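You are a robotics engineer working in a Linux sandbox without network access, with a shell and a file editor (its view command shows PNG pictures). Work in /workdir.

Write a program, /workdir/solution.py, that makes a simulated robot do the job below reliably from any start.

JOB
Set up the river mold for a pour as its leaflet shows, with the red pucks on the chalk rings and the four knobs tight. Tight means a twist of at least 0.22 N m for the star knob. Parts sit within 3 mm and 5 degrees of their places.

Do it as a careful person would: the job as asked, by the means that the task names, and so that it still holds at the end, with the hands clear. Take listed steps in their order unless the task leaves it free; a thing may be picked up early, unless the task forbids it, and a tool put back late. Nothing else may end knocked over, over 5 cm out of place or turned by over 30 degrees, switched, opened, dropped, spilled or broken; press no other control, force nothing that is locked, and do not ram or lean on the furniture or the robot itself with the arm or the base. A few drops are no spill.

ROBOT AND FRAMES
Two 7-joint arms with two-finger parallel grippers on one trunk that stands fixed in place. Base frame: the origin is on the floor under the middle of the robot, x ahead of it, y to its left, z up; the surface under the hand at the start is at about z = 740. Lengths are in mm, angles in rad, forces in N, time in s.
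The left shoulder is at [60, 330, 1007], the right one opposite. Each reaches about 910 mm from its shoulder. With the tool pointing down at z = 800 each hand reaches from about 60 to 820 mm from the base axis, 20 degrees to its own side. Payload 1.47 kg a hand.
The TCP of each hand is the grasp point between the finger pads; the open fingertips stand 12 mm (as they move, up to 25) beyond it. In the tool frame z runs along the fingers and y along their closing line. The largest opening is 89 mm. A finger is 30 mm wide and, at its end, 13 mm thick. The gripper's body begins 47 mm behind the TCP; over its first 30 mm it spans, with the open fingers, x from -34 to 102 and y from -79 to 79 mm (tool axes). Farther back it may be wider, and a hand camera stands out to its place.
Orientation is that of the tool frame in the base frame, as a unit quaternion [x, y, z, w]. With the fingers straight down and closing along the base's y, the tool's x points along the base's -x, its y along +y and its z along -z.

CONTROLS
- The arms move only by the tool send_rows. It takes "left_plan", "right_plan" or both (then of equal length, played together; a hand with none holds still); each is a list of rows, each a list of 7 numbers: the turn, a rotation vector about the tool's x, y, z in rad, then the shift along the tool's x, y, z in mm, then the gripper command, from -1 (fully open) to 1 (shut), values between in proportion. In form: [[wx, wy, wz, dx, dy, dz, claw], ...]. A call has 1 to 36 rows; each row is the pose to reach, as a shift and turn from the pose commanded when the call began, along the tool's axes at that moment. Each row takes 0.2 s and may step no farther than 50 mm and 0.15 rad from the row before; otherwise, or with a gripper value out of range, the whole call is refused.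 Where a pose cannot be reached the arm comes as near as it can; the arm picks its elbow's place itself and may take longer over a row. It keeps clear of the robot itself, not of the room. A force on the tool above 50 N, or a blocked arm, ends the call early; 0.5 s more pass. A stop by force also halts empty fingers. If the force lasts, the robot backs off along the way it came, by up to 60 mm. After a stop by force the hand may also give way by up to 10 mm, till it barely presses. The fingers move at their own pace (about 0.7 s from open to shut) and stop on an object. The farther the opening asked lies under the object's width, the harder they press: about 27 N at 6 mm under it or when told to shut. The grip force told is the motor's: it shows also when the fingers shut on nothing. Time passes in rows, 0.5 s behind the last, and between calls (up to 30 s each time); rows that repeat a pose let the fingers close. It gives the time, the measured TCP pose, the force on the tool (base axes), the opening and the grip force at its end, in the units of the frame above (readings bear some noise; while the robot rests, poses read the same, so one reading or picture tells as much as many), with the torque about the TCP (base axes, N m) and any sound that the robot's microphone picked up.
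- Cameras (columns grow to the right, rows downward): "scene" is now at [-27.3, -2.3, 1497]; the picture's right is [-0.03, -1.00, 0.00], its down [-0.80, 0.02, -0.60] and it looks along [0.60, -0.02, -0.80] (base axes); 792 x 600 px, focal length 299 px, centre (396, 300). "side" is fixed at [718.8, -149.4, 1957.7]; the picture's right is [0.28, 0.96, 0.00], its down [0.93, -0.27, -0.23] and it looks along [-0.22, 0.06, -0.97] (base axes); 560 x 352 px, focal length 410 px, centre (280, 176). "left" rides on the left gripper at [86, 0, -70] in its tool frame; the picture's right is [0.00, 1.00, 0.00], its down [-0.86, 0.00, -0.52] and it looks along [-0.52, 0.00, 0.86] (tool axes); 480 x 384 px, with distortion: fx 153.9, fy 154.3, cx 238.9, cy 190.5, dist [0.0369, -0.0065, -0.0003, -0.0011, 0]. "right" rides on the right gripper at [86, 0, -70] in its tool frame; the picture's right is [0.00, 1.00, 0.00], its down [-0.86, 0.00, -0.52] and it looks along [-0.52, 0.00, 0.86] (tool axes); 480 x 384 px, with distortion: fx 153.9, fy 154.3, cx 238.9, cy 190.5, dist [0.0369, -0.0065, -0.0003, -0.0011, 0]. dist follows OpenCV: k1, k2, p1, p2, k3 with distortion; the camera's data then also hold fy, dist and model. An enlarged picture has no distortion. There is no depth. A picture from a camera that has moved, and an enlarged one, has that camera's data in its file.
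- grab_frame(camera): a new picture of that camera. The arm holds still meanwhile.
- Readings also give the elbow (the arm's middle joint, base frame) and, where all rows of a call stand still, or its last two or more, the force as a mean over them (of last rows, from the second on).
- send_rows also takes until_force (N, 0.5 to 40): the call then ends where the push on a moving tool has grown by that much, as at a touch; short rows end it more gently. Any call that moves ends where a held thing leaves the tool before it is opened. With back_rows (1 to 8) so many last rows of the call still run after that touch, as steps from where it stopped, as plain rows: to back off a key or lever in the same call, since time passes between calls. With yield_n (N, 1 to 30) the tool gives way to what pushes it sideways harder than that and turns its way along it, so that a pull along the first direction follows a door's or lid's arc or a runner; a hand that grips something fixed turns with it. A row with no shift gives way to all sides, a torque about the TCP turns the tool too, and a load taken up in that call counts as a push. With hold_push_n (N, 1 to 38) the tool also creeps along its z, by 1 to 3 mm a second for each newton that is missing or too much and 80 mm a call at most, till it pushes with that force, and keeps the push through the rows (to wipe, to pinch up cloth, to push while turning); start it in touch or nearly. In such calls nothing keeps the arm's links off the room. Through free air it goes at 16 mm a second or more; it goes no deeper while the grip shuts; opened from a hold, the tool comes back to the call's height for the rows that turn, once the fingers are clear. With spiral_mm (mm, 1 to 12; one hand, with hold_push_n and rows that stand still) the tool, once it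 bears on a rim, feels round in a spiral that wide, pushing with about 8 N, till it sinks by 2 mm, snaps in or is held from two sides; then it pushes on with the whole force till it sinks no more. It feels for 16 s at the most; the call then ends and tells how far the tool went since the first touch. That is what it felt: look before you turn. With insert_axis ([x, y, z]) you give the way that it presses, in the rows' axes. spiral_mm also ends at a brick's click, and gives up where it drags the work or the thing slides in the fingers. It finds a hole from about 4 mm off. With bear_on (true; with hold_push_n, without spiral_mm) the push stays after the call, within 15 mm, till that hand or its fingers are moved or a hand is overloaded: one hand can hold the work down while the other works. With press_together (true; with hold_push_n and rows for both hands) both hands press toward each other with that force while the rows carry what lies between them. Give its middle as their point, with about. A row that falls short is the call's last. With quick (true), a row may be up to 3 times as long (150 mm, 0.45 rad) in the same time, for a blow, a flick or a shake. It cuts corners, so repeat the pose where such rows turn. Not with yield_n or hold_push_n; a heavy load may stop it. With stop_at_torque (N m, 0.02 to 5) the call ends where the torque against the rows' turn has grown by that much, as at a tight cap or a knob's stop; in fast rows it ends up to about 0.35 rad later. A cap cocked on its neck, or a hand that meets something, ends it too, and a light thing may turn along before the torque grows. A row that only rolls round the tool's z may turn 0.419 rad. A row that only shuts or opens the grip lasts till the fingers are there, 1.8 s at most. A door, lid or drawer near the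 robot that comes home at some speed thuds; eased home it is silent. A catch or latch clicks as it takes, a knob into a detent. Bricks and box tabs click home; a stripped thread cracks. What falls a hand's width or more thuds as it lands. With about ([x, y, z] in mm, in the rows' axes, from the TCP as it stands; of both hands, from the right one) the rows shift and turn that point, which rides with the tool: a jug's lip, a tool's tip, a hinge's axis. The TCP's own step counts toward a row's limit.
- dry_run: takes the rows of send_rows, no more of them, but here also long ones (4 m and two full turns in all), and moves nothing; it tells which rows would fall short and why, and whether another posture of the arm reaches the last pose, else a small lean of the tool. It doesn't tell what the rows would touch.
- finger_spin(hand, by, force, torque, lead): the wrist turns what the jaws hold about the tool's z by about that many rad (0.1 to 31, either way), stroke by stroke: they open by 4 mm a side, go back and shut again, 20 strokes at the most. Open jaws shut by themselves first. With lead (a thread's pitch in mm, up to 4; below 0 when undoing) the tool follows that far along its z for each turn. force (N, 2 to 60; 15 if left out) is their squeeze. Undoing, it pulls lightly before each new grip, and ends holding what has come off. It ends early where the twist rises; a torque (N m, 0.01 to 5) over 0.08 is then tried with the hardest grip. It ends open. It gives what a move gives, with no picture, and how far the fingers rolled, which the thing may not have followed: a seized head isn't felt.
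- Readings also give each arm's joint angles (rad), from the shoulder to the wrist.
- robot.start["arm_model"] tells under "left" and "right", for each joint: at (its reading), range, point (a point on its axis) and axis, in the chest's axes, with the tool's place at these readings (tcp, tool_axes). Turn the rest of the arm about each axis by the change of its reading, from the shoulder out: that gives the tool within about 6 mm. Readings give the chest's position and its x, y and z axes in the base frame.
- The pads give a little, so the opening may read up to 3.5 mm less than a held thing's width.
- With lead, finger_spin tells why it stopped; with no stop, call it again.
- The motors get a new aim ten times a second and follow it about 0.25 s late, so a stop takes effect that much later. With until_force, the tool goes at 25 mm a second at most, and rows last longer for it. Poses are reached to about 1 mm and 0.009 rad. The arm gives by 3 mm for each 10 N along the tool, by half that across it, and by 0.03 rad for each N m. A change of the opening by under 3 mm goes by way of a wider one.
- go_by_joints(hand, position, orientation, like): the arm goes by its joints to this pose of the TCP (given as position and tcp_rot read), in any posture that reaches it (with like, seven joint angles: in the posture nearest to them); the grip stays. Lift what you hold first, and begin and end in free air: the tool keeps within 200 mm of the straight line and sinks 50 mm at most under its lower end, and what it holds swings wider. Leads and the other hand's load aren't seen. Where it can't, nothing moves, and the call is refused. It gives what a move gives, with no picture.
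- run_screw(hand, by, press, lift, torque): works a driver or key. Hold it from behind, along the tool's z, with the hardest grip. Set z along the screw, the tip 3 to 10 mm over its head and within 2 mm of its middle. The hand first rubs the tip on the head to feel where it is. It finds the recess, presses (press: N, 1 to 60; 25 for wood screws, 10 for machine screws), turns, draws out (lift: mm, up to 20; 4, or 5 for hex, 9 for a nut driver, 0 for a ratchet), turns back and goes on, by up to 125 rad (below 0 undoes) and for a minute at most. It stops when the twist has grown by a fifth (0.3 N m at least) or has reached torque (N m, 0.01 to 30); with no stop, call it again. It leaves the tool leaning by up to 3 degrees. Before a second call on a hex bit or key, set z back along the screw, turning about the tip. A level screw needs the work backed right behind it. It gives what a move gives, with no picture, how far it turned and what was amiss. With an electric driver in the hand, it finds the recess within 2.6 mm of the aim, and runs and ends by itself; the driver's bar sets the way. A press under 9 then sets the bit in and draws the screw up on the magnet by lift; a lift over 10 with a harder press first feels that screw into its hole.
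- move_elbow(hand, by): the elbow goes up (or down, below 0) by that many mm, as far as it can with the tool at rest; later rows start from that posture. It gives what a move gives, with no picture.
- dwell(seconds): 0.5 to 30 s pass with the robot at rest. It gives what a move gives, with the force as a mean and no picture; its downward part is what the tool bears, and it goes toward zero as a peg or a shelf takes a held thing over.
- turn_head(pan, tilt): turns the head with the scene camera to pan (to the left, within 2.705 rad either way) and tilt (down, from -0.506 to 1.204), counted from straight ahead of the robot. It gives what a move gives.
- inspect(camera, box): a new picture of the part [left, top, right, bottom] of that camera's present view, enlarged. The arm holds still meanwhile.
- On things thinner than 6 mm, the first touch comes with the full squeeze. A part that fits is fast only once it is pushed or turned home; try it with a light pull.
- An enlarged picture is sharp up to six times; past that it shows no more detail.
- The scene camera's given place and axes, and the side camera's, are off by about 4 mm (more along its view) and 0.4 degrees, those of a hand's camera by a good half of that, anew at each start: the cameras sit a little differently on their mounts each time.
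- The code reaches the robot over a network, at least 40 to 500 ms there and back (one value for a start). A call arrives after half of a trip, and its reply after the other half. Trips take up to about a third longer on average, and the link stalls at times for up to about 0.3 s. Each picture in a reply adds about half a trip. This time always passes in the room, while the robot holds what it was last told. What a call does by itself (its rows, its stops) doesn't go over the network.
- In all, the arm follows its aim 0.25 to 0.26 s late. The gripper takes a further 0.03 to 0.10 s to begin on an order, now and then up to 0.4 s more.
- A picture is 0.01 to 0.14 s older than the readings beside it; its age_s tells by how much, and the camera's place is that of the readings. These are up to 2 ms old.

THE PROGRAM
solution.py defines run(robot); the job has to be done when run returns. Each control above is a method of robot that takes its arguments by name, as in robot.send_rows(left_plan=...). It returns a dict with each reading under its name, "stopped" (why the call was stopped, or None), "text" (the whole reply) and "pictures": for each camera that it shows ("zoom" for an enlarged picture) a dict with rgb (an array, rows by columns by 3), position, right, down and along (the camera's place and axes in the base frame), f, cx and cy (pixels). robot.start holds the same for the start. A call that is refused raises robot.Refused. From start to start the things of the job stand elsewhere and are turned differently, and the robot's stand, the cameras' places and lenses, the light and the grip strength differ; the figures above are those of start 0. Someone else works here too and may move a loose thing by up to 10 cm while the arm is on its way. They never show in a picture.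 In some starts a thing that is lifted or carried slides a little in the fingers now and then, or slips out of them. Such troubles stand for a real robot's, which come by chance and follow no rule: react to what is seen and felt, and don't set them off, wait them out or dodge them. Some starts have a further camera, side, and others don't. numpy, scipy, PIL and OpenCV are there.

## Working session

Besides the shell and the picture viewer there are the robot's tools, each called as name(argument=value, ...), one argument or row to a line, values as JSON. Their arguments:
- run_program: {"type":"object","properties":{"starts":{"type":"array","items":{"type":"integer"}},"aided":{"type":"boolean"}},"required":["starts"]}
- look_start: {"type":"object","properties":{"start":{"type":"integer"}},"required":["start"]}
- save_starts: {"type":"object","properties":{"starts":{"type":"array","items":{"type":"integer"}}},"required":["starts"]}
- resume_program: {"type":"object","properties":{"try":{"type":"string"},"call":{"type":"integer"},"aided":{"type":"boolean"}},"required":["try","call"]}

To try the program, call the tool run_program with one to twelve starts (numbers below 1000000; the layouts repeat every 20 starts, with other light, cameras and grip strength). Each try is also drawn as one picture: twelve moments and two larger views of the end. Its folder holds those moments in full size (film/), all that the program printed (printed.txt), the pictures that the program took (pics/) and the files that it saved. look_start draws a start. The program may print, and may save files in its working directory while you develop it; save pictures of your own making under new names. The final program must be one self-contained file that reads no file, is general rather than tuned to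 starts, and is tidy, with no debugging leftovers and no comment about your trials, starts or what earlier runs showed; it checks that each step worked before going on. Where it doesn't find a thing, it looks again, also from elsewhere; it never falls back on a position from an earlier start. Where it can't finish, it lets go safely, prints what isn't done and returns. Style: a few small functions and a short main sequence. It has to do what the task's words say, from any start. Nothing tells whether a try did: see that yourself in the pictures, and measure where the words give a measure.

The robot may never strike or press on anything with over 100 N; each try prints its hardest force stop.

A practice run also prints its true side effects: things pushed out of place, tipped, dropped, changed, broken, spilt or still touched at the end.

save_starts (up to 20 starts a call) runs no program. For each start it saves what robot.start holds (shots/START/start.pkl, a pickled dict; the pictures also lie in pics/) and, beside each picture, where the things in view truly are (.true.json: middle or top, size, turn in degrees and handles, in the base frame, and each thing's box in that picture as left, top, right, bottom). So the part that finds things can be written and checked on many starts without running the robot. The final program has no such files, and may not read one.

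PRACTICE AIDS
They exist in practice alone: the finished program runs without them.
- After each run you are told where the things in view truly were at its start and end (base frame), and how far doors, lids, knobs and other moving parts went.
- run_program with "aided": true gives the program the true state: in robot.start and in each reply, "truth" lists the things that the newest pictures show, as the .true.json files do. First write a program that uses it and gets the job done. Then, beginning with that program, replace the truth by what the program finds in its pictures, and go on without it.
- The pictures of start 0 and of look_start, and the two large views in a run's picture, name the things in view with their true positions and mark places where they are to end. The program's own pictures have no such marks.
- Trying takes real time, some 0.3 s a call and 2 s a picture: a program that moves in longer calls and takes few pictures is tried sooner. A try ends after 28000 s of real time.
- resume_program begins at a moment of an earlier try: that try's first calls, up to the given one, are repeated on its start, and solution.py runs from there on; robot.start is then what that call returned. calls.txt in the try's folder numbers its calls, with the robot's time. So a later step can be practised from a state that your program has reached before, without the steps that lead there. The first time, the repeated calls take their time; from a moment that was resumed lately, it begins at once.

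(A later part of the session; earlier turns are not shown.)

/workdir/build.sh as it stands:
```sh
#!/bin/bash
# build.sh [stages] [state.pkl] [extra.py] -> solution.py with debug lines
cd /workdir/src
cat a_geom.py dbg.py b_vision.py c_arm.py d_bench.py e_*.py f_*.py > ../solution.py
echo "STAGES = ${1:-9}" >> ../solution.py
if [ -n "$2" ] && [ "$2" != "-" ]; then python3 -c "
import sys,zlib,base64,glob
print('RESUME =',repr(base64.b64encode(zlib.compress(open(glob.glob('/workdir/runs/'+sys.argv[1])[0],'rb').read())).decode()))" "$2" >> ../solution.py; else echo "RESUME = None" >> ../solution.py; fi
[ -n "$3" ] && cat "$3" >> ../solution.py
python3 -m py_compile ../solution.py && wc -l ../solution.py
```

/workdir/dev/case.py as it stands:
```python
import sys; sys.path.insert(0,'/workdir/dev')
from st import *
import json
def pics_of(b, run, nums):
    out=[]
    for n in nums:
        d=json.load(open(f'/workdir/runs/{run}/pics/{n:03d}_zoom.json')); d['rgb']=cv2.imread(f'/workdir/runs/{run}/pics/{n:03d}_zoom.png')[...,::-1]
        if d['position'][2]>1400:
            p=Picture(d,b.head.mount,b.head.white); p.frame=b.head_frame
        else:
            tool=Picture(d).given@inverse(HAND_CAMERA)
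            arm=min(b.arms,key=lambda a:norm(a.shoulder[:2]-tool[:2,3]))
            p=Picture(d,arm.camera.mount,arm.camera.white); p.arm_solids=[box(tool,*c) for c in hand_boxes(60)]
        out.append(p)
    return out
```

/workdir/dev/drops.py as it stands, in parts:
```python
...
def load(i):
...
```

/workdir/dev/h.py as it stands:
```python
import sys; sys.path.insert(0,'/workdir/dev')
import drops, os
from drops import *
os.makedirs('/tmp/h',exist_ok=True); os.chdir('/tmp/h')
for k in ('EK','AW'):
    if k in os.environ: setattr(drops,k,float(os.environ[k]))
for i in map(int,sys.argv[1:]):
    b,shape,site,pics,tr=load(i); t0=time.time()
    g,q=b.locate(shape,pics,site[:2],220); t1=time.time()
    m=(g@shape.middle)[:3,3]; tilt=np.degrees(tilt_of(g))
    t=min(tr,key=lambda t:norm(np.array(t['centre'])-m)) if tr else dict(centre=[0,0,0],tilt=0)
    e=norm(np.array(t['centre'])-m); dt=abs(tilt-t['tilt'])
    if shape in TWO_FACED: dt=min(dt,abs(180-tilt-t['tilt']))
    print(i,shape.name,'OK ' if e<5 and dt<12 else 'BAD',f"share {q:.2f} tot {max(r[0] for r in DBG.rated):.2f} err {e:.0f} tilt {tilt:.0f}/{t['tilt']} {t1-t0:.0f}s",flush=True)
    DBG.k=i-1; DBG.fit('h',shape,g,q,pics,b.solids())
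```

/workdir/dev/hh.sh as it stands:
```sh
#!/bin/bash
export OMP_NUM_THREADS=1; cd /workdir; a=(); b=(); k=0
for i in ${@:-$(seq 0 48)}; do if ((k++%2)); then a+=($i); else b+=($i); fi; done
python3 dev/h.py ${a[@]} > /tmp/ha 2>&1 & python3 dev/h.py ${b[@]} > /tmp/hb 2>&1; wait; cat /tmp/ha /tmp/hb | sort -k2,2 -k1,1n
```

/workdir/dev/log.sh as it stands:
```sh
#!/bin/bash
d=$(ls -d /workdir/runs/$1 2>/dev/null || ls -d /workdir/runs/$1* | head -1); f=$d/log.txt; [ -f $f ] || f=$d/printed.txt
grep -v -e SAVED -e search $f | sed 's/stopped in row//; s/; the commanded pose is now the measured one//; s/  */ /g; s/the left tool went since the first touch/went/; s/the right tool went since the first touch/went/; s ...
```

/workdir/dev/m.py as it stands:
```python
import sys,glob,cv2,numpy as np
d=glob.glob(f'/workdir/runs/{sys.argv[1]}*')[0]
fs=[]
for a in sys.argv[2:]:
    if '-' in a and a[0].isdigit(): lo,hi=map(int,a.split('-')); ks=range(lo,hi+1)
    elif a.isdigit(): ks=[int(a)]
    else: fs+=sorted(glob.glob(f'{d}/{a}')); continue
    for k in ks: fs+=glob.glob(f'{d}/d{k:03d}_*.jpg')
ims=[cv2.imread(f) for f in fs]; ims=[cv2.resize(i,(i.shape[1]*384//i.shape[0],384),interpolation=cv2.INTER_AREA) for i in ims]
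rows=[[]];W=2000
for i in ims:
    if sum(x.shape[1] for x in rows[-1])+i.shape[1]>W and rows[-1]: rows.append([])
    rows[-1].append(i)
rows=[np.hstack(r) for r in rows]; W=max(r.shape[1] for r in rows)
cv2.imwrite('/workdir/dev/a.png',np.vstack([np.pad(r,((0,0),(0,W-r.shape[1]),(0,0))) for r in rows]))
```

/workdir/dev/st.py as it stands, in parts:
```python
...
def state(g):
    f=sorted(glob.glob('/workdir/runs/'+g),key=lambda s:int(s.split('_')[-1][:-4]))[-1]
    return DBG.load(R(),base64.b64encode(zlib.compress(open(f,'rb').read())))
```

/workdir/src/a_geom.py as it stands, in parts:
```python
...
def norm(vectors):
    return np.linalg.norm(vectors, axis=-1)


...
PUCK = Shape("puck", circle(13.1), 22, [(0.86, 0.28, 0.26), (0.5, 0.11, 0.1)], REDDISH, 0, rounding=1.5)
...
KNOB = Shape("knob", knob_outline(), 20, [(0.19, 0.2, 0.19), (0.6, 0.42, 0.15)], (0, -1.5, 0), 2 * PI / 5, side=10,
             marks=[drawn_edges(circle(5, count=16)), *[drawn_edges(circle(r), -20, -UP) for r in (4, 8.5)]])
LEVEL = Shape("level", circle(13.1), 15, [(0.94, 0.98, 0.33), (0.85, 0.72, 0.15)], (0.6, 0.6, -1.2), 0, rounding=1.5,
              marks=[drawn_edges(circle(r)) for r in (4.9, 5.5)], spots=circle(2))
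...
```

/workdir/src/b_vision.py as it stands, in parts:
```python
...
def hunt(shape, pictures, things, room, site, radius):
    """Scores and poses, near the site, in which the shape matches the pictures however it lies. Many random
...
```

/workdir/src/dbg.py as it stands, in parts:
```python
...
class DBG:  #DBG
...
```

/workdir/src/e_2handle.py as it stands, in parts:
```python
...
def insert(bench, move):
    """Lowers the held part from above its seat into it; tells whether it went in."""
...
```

```bash
cd /workdir && dev/log.sh 024_start11 | grep -v -e review | sed -n '/#1392\] MOVE/,$p' | cut -c1-150; dev/log.sh 024_start11 | sed -n '/#153\] DROP/,/#418\] MOVE/p' | grep -E "MOVE|TROUBLE|hunted|check|review (long|short)|sank|jam" | cut -c1-140; ls runs/024_start11/d3[5-9]* | tail -22 | xargs -n1 basename | tr '\n' ' '
```

```text
[2560s #1392] MOVE knob right [ 666.47 -145.61 760.6 ] 0.72 -> [ 464.27 -205.03 766. ] 3.2
[2571s #1400] sight knob 0.65 [ 0.4 0.1 -0.3 5.5 4.4 8. ] 376
[2576s #1402] sight knob 0.57 [-1.3 -1.1 1.5 -1.3 -1.1 -2. ] 377
[2579s #1405] at grasp [-1. 1.2 -3.6 -4.2 3.7 1.3]
[2580s #1406] width 34.5
[2582s #1408] > right 1 (right hand): the held thing left the tool [0.4, -0.7, 0.7] [0.0, 0.04, 0.01]
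[2582s #1408] TROUBLE a hand was stopped as it rose
[2586s #1411] part at [ 664.72 -148.33 787.08]
[2635s #1432] hunted knob 0.57 [ 633.75 -155.37 755.16] 2.75 379
[2686s #1448] hunted knob 0.53 [ 634.79 -151.75 757.73] 2.52 381
[2740s #1464] hunted knob 0.55 [ 632.66 -156.09 755.79] 2.72 383
[2839s #1490] hunted knob 0.37 [ 606.35 -731.49 755.08] 1.21 387
[2893s #1506] hunted knob 0.4 [747.06 174.78 797.01] 1.45 389
[2986s #1530] hunted knob 0.37 [629.85 641.31 755.96] 1.31 393
[3009s #1536] TRUTH star knob [631.0, -154.0, 757.0] 171.0 tilt 90
[3009s #1536] MOVE knob right [ 676.66 -134.8 760. ] 0.0 -> [374.29 94.98 846. ] 2.7
[3028s #1541] sight knob 0.67 [ 0.8 1. -0. 0. 0. 0.4] 395
[3033s #1543] sight knob 0.68 [-0.8 -1.5 0. 0. 0. 1.3] 396
[3035s #1546] at grasp [ 1.1 1. -1.1 0. -0. 0.2]
[3037s #1547] width 34.8
[3041s #1550] watch 0.69 0.69 moved [ -2.2 -0.2 -1.3 0. -0. -14. ] 398 off [ -2.9 -0.5 35.7 2.6 0.6 -11.5]
[3043s #1554] watch 0.69 0.69 moved [-0.1 0.1 -0.1 0.1 0.1 -2. ] 400 off [ 0.6 0.8 11.4 0.4 2.9 -5.1]
[3046s #1558] > right 5 (right hand): touch [-0.7, 0.6, -0.8] [-0.01, 0.01, -0.03]
[3046s #1558] watch 0.65 0.65 moved [-0. -0.1 -0. -0. 0.1 1.4] 402 off [-0.5 0.1 -0.1 -1.7 -5.8 5.1]
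[3050s #1564] check 0.63 0.63 moved [ 0.3 -0. 0. 0.1 -0. -2.5] 404 off [-0.2 0.1 -0. -1.6 -5.9 2.6] at [374.07 95.07 845.97]
[3050s #1564] GIVE UP a knob is not to be found
[248s #154] TROUBLE dropped on purpose
[253s #158] review long wall seated 0.93 0.93 [-0. 0.8 -0. 0. 0. -0.4]
[253s #158] review short wall loose 0.85 0.85 [-0. -0. 0. 0. 0. 0.3]
[253s #158] review long wall seated 0.8 0.8 [ 0.2 -0.5 -0.2 100. -0. -0.2]
[253s #158] MOVE short wall left [450.03 543.77 784. ] 0.0 -> [464.29 155.97 797. ] 2.8
[300s #203] check 0.52 0.74 moved [ -0.1 -3.5 -13.2 0. 4.4 5.9] 57 off [ -1.1 -3.4 -13. 2.4 5.3 3.7] at [465.41 159.37 784.03]
[300s #203] MOVE short wall left [429.82 343.15 784. ] 0.0 -> [ 464.27 -116.03 797. ] 2.7
[339s #241] check 0.85 0.85 moved [-1.8 -0.1 -1.8 0. 30.6 1.6] 71 off [-1.2 -0.4 -2.1 5. 36.5 3.1] at [ 463.05 -116.48 794.88]
[339s #241] MOVE short wall right [465.41 159.37 784.03] 0.01 -> [464.29 155.97 797. ] 10.4
[431s #331] TROUBLE a short wall does not go into its place
[512s #418] review long wall seated 0.85 0.85 [ 0.3 -4.8 -0.2 100. -0.2 -4.2]
[512s #418] review long wall seated 0.87 0.87 [ -0.3 -8.2 -0.8 190. -0.1 -0.8]
[512s #418] review short wall seated 0.95 0.95 [ 1.1 0.6 0. 0. 0. -4.7]
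[512s #418] MOVE long wall right [535.47 19.81 796.78] 0.1 -> [530.28 19.96 797. ] 3.1
d378_far.jpg d379_near.jpg d380_far.jpg d381_near.jpg d382_far.jpg d383_near.jpg d384_far.jpg d385_far.jpg d386_far.jpg d387_near.jpg d388_far.jpg d389_near.jpg d390_far.jpg d391_far.jpg d392_far.jpg d393_near.jpg d394_far.jpg d395_sight.jpg d396_sight.jpg d397_reg.jpg d398_watch.jpg d399_reg.jpg 
```

```bash
cd /workdir && python3 dev/m.py 024_start11 379 45 47 49 51 55 57 69 71 73 && dev/log.sh 024_start11 | sed -n '/#158\] MOVE/,/#270\]/p' | cut -c1-170 | head -50
```

```text
[253s #158] MOVE short wall left [450.03 543.77 784. ] 0.0 -> [464.29 155.97 797. ] 2.8
[260s #164] sight short wall 0.9 [ 0.4 -0.8 0. 0. 0. -6.7] 40
[264s #166] sight short wall 0.81 [1.2 0.1 0. 0. 0. 0.2] 41
[267s #169] at grasp [ 0. 0.4 0.4 2. -0.2 -2. ]
[268s #170] width 12.0
[273s #173] watch 0.63 0.63 moved [ 0.1 0.2 -1.3 0. -27.5 1.8] 43 off [ 0.5 0.9 108.7 -4.8 -26.3 -2.9]
[276s #177] watch 0.35 0.63 moved [-1.5 -0.3 -6.1 -0. 28.3 -1. ] 45 off [-0.9 -0.3 44.5 3.5 28.1 2.2]
[278s #181] > left 1 (left hand): touch [0.7, -0.3, -0.9] [0.01, 0.02, 0.02]
[278s #181] watch 0.68 0.68 moved [-0.2 0.1 -0.2 -0. 9.3 -0.1] 47 off [-1.3 -0.6 43.9 1.9 40.9 2.1]
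[285s #185] watch 0.81 0.81 moved [ 0.1 0. 0. -0.1 1.8 -1.8] 49 off [ 1.7 -0.3 13.4 2.6 -3.2 -1.3]
[287s #189] > left 1 (left hand): touch [-0.9, -0.2, 0.1] [0.01, -0.05, -0.01]
[287s #189] watch 0.71 0.81 moved [ 1.9 0.1 -1.3 0. -57.1 1.2] 51 off [ 1.8 0.6 0.6 0.9 -59.1 -0.2]
[294s #193] watch 0.69 0.85 moved [-1.6 0. 0.5 0. 3.8 -2.1] 53 off [-0.1 -0. 0.7 1.4 -6. 3.2]
[296s #197] > left 1 (left hand): touch [-3.0, -0.6, 0.8] [-0.03, 0.01, -0.03]
[296s #197] watch 0.85 0.85 moved [-0.8 -0.1 -0. 0. 1. 0.8] 55 off [-1. 0.1 0.2 2.3 0.9 -2.2]
[300s #203] check 0.52 0.74 moved [ -0.1 -3.5 -13.2 0. 4.4 5.9] 57 off [ -1.1 -3.4 -13. 2.4 5.3 3.7] at [465.41 159.37 784.03]
[300s #203] MOVE short wall left [429.82 343.15 784. ] 0.0 -> [ 464.27 -116.03 797. ] 2.7
[306s #209] sight short wall 0.87 [ 0.2 0.2 0. 0. 0. -3.3] 58
[309s #211] sight short wall 0.86 [-0.3 -1.2 -0. 0. 0. 0. ] 59
[312s #214] at grasp [ 1.7 -0.7 0.1 5.6 4.6 2.7]
[313s #215] width 12.0
[320s #219] watch 0.62 0.62 moved [-0.1 0.2 -0.4 0.1 1.4 -4.8] 61 off [ -1.1 0.1 108.9 -7.4 0.9 -3.4]
[323s #223] watch 0.68 0.68 moved [ 0.1 -0.4 0.3 -0. -0.1 8. ] 63 off [ 1.8 2.1 51.8 2.4 -0.7 4.6]
[325s #227] > left 1 (left hand): touch [0.4, 0.4, -1.2] [0.0, -0.02, 0.02]
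[325s #227] watch 0.71 0.71 moved [ 0.1 -0.1 0.2 -0. -2.4 1.8] 65 off [ 1.4 1.8 44.4 5. 0.3 7.1]
[332s #231] watch 0.72 0.72 moved [-0.3 0.3 -0. 0. 13.7 -4.7] 67 off [ 0.4 0. 3.3 3.4 13.8 -4.8]
[334s #235] > left 1 (left hand): touch [0.5, 0.2, -0.4] [0.03, 0.06, 0.06]
[334s #235] watch 0.82 0.82 moved [ 0.9 -0. -0.9 0. -1.1 1.8] 69 off [ 0.6 -0.3 -0.3 5. 6. 1.5]
[339s #241] check 0.85 0.85 moved [-1.8 -0.1 -1.8 0. 30.6 1.6] 71 off [-1.2 -0.4 -2.1 5. 36.5 3.1] at [ 463.05 -116.48 794.88]
[339s #241] MOVE short wall right [465.41 159.37 784.03] 0.01 -> [464.29 155.97 797. ] 10.4
[351s #250] sight short wall 0.73 [ 0. -4.2 -0. 0. -0. 3.3] 72
[355s #252] sight short wall 0.67 [ 0. 0.8 0. -0. 0. -7.6] 73
[358s #255] at grasp [-0. 1.5 0.6 6.4 -3.3 -0.7]
[358s #256] width 12.1
[362s #259] watch 0.11 0.38 moved [ 8.5 4.2 0.2 0. -4.6 17.4] 75 off [ 8.2 3.7 109.8 3.2 -7.2 17.5]
[366s #263] watch 0.35 0.35 moved [-0.7 -0.3 -0.6 -0. -2.4 0.7] 77 off [-1.6 0.6 50.7 -2.5 0.4 4.5]
[368s #267] > right 2 (right hand): touch [-0.2, 0.3, 1.0] [-0.05, 0.06, 0.0]
[368s #267] watch 0.36 0.36 moved [-0.1 0.2 0.1 0. 3.7 5.9] 79 off [-0.7 -0.4 30.4 -3.6 5.4 10.4]
[376s #271] watch 0.38 0.38 moved [ 0.2 0.3 -0.4 -0. 0.1 4.5] 81 off [ 0.5 -0.5 30.3 1.4 2.5 -1. ]
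[377s #275] > right 1 (right hand): touch [-0.2, 0.5, -0.6] [0.02, -0.02, -0.02]
[377s #275] watch 0.30 0.30 moved [-0.1 0.2 -0.4 -0. -3.5 -4. ] 83 off [ 1.6 0.2 29.2 1.3 -5. -6.3]
[384s #279] watch 0.29 0.29 moved [ 0.1 0.3 0. -0. 2.8 -0. ] 85 off [-1.2 -0.5 26.3 -2.1 6.4 4.2]
[386s #283] > right 1 (right hand): touch [-0.2, -0.2, -0.5] [0.0, 0.02, 0.0]
[386s #283] watch 0.29 0.29 moved [ 0.6 -0.1 0.3 -0. 3.8 -2.8] 87 off [-0.1 -0.1 25.3 -2.8 12.3 2.5]
[388s #287] watch 0.32 0.32 moved [ 1.7 -0.1 0.4 -0. -3.5 -0.5] 89 off [ 1.2 -0.2 51.8 6.7 -10.6 -7.1]
[391s #291] > right 2 (right hand): touch [-0.3, 0.6, 0.1] [0.01, 0.05, -0.04]
[391s #291] watch 0.29 0.29 moved [ 0. 0. 0.2 -0. 3.5 -5.5] 91 off [ 0. 0.6 25.5 0.4 -0.2 -6.9]
[398s #295] watch 0.31 0.31 moved [ 0. -0.1 -0.2 -0. -0.2 0.4] 93 off [ 0.1 -0.3 25. 0.4 2.1 7.7]
[400s #299] > right 1 (right hand): touch [-0.1, 0.2, 0.2] [-0.01, -0.03, -0.03]
[400s #299] watch 0.32 0.32 moved [ 0.4 0.6 0.3 -0. 4.7 2.2] 95 off [ 0.7 -0.4 25. -2.1 -1.5 1.2]
```

View /workdir/dev/a.png

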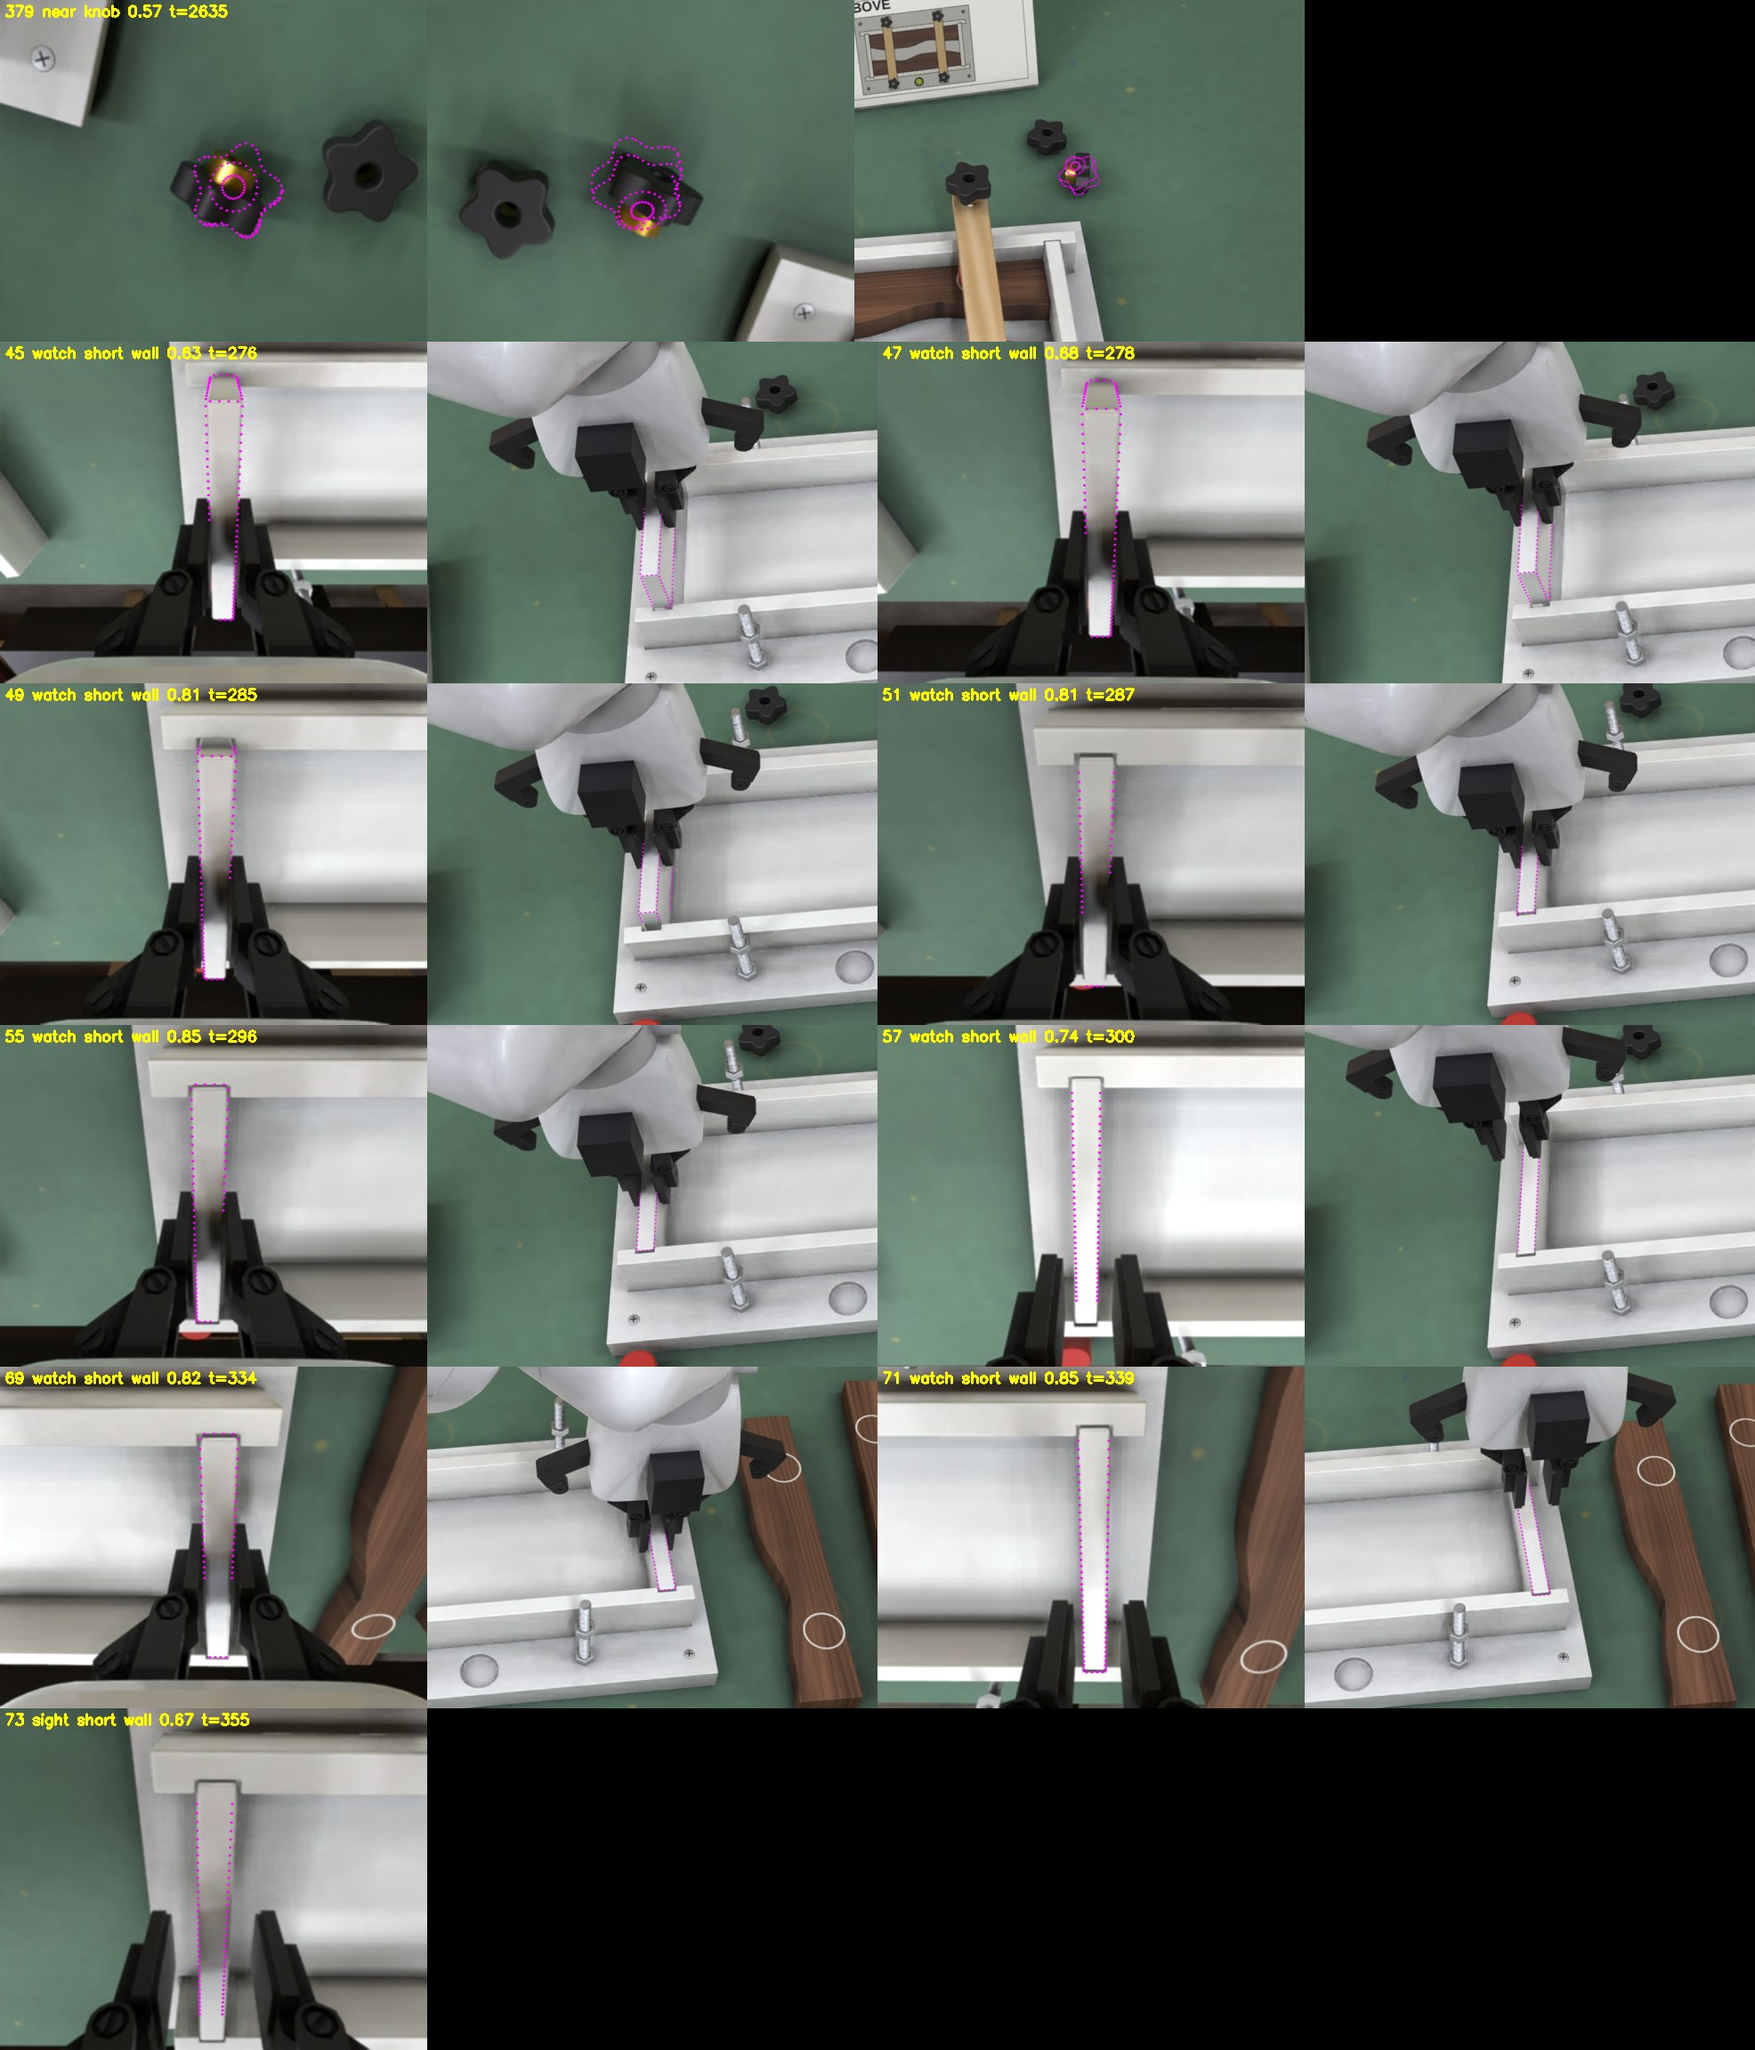

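```bash
cd /workdir && ./build.sh >/dev/null; cat > /tmp/t.py <<'E'
import sys,os; sys.path.insert(0,'/workdir/dev')
from case import *
os.makedirs('/workdir/runs/x_near',exist_ok=True); os.chdir('/workdir/runs/x_near')
def near(run,st,site,shape,truth,lo,k):
    b=state(run+'/'+st)
    js=sorted(glob.glob(f'/workdir/runs/{run}/pics/*zoom.json'),key=lambda f:int(os.path.basename(f).split('_')[0]))
    D=[(int(os.path.basename(f).split('_')[0]),json.load(open(f))) for f in js]
    for i in range(len(D)-2):
        (n,a),(m,c),(o,h)=D[i:i+3]
        if n>lo and h['position'][2]>1400 and all(1030<x['position'][2]<1070 and x['f']>350 and abs(norm(np.array(x['position'][:2])-site)-86)<20 for x in (a,c)):
            P=pics_of(b,run,[n,m,o]); print(run,n,m,o)
            b.parts=[p for p in b.parts if not (p.shape is shape and norm(p.frame[:2,3]-site)<(25 if not p.has_toppled else 70))]
            DBG.n=k*100; DBG.hunts=0; DBG.truth=[truth]; DBG.hunt(b,shape,P,np.array(site,float)); return
K='star knob'
near('024_start11','state_1537.pkl',(633,-155),KNOB,dict(name=K,centre=[631,-154,757],tilt=90),1500,1)
near('024_start3','state*',(469,-135),KNOB,dict(name=K,centre=[469,-135,780],tilt=90),800,2)
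near('024_start16','state_1141.pkl',(676,106),LEVEL,dict(name='bubble level',centre=[676,107,747],tilt=180),1100,3)
near('024_start1','state_789.pkl',(719,12),KNOB,dict(name=K,centre=[720,12,757],tilt=90),700,4)
near('024_start5','state_758.pkl',(504,-61),KNOB,dict(name=K,centre=[504,-61,791],tilt=180),700,5)
near('024_start5','state_758.pkl',(653,-79),KNOB,dict(name=K,centre=[653,-79,753],tilt=43),700,6)
near('024_start11','state_1393.pkl',(671,-141),KNOB,dict(name=K,centre=[671,-141,753],tilt=43),1300,7)
near('024_start16','state_989.pkl',(682,-79),KNOB,dict(name=K,centre=[682,-79,750],tilt=180),950,8)
near('024_start16','state_700.pkl',(491,266),PUCK,dict(name='hold-down puck',centre=[491,266,753],tilt=90),600,9)
E
python3 /tmp/t.py; sed -i 's#\]*+sorted(glob.glob(./workdir/runs/x_\*/drop_\*.pkl.))#+sorted(glob.glob("/workdir/runs/x_*/drop_*.pkl"))#' dev/drops.py; grep FILES= dev/drops.py; sed -i "s/b.locate(shape,pics,site\[:2\],220)/b.locate(shape,pics,site[:2],25 if 'x_near' in FILES[i] else 220)/" dev/h.py; dev/hh.sh $(seq 50 58)
```

```text
024_start11 1506 1508 1511
024_start3 910 912 915
024_start16 1188 1190 1193
FILES=sorted(glob.glob('/workdir/runs/016*/drop_*.pkl'))+sorted(glob.glob("/workdir/runs/x_*/drop_*.pkl"))+sorted(glob.glob('/workdir/runs/0[2-9]*/drop_*.pkl'))
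56 clamp bar OK  share 0.98 tot 0.98 err 2 tilt 90/90 14s
50 knob BAD share 0.54 tot 0.54 err 4 tilt 158/90 13s
51 knob OK  share 0.72 tot 0.72 err 3 tilt 90/90 14s
54 knob BAD share 0.67 tot 0.67 err 8 tilt 132/90 14s
57 knob BAD share 0.56 tot 0.56 err 8 tilt 138/90 14s
58 knob OK  share 1.01 tot 1.01 err 0 tilt 41/43 13s
52 level OK  share 1.21 tot 1.21 err 1 tilt 180/180 14s
53 long wall BAD share 0.32 tot 0.32 err 204 tilt 39/0 15s
55 long wall OK  share 0.97 tot 0.97 err 1 tilt 0/0 15sTraceback (most recent call last):
  File "/tmp/t.py", line 18, in <module>
    near('024_start1','state_789.pkl',(719,12),KNOB,dict(name=K,centre=[720,12,757],tilt=90),700,4)
    ~~~~^^^^^^^^^^^^^^^^^^^^^^^^^^^^^^^^^^^^^^^^^^^^^^^^^^^^^^^^^^^^^^^^^^^^^^^^^^^^^^^^^^^^^^^^^^^
  File "/tmp/t.py", line 5, in near
    b=state(run+'/'+st)
  File "/workdir/dev/st.py", line 6, in state
    f=sorted(glob.glob('/workdir/runs/'+g),key=lambda s:int(s.split('_')[-1][:-4]))[-1]
      ~~~~~~~~~~~~~~~~~~~~~~~~~~~~~~~~~~~~~~~~~~~~~~~~~~~~~~~~~~~~~~~~~~~~~~~~~~~~~^^^^
IndexError: list index out of range
```

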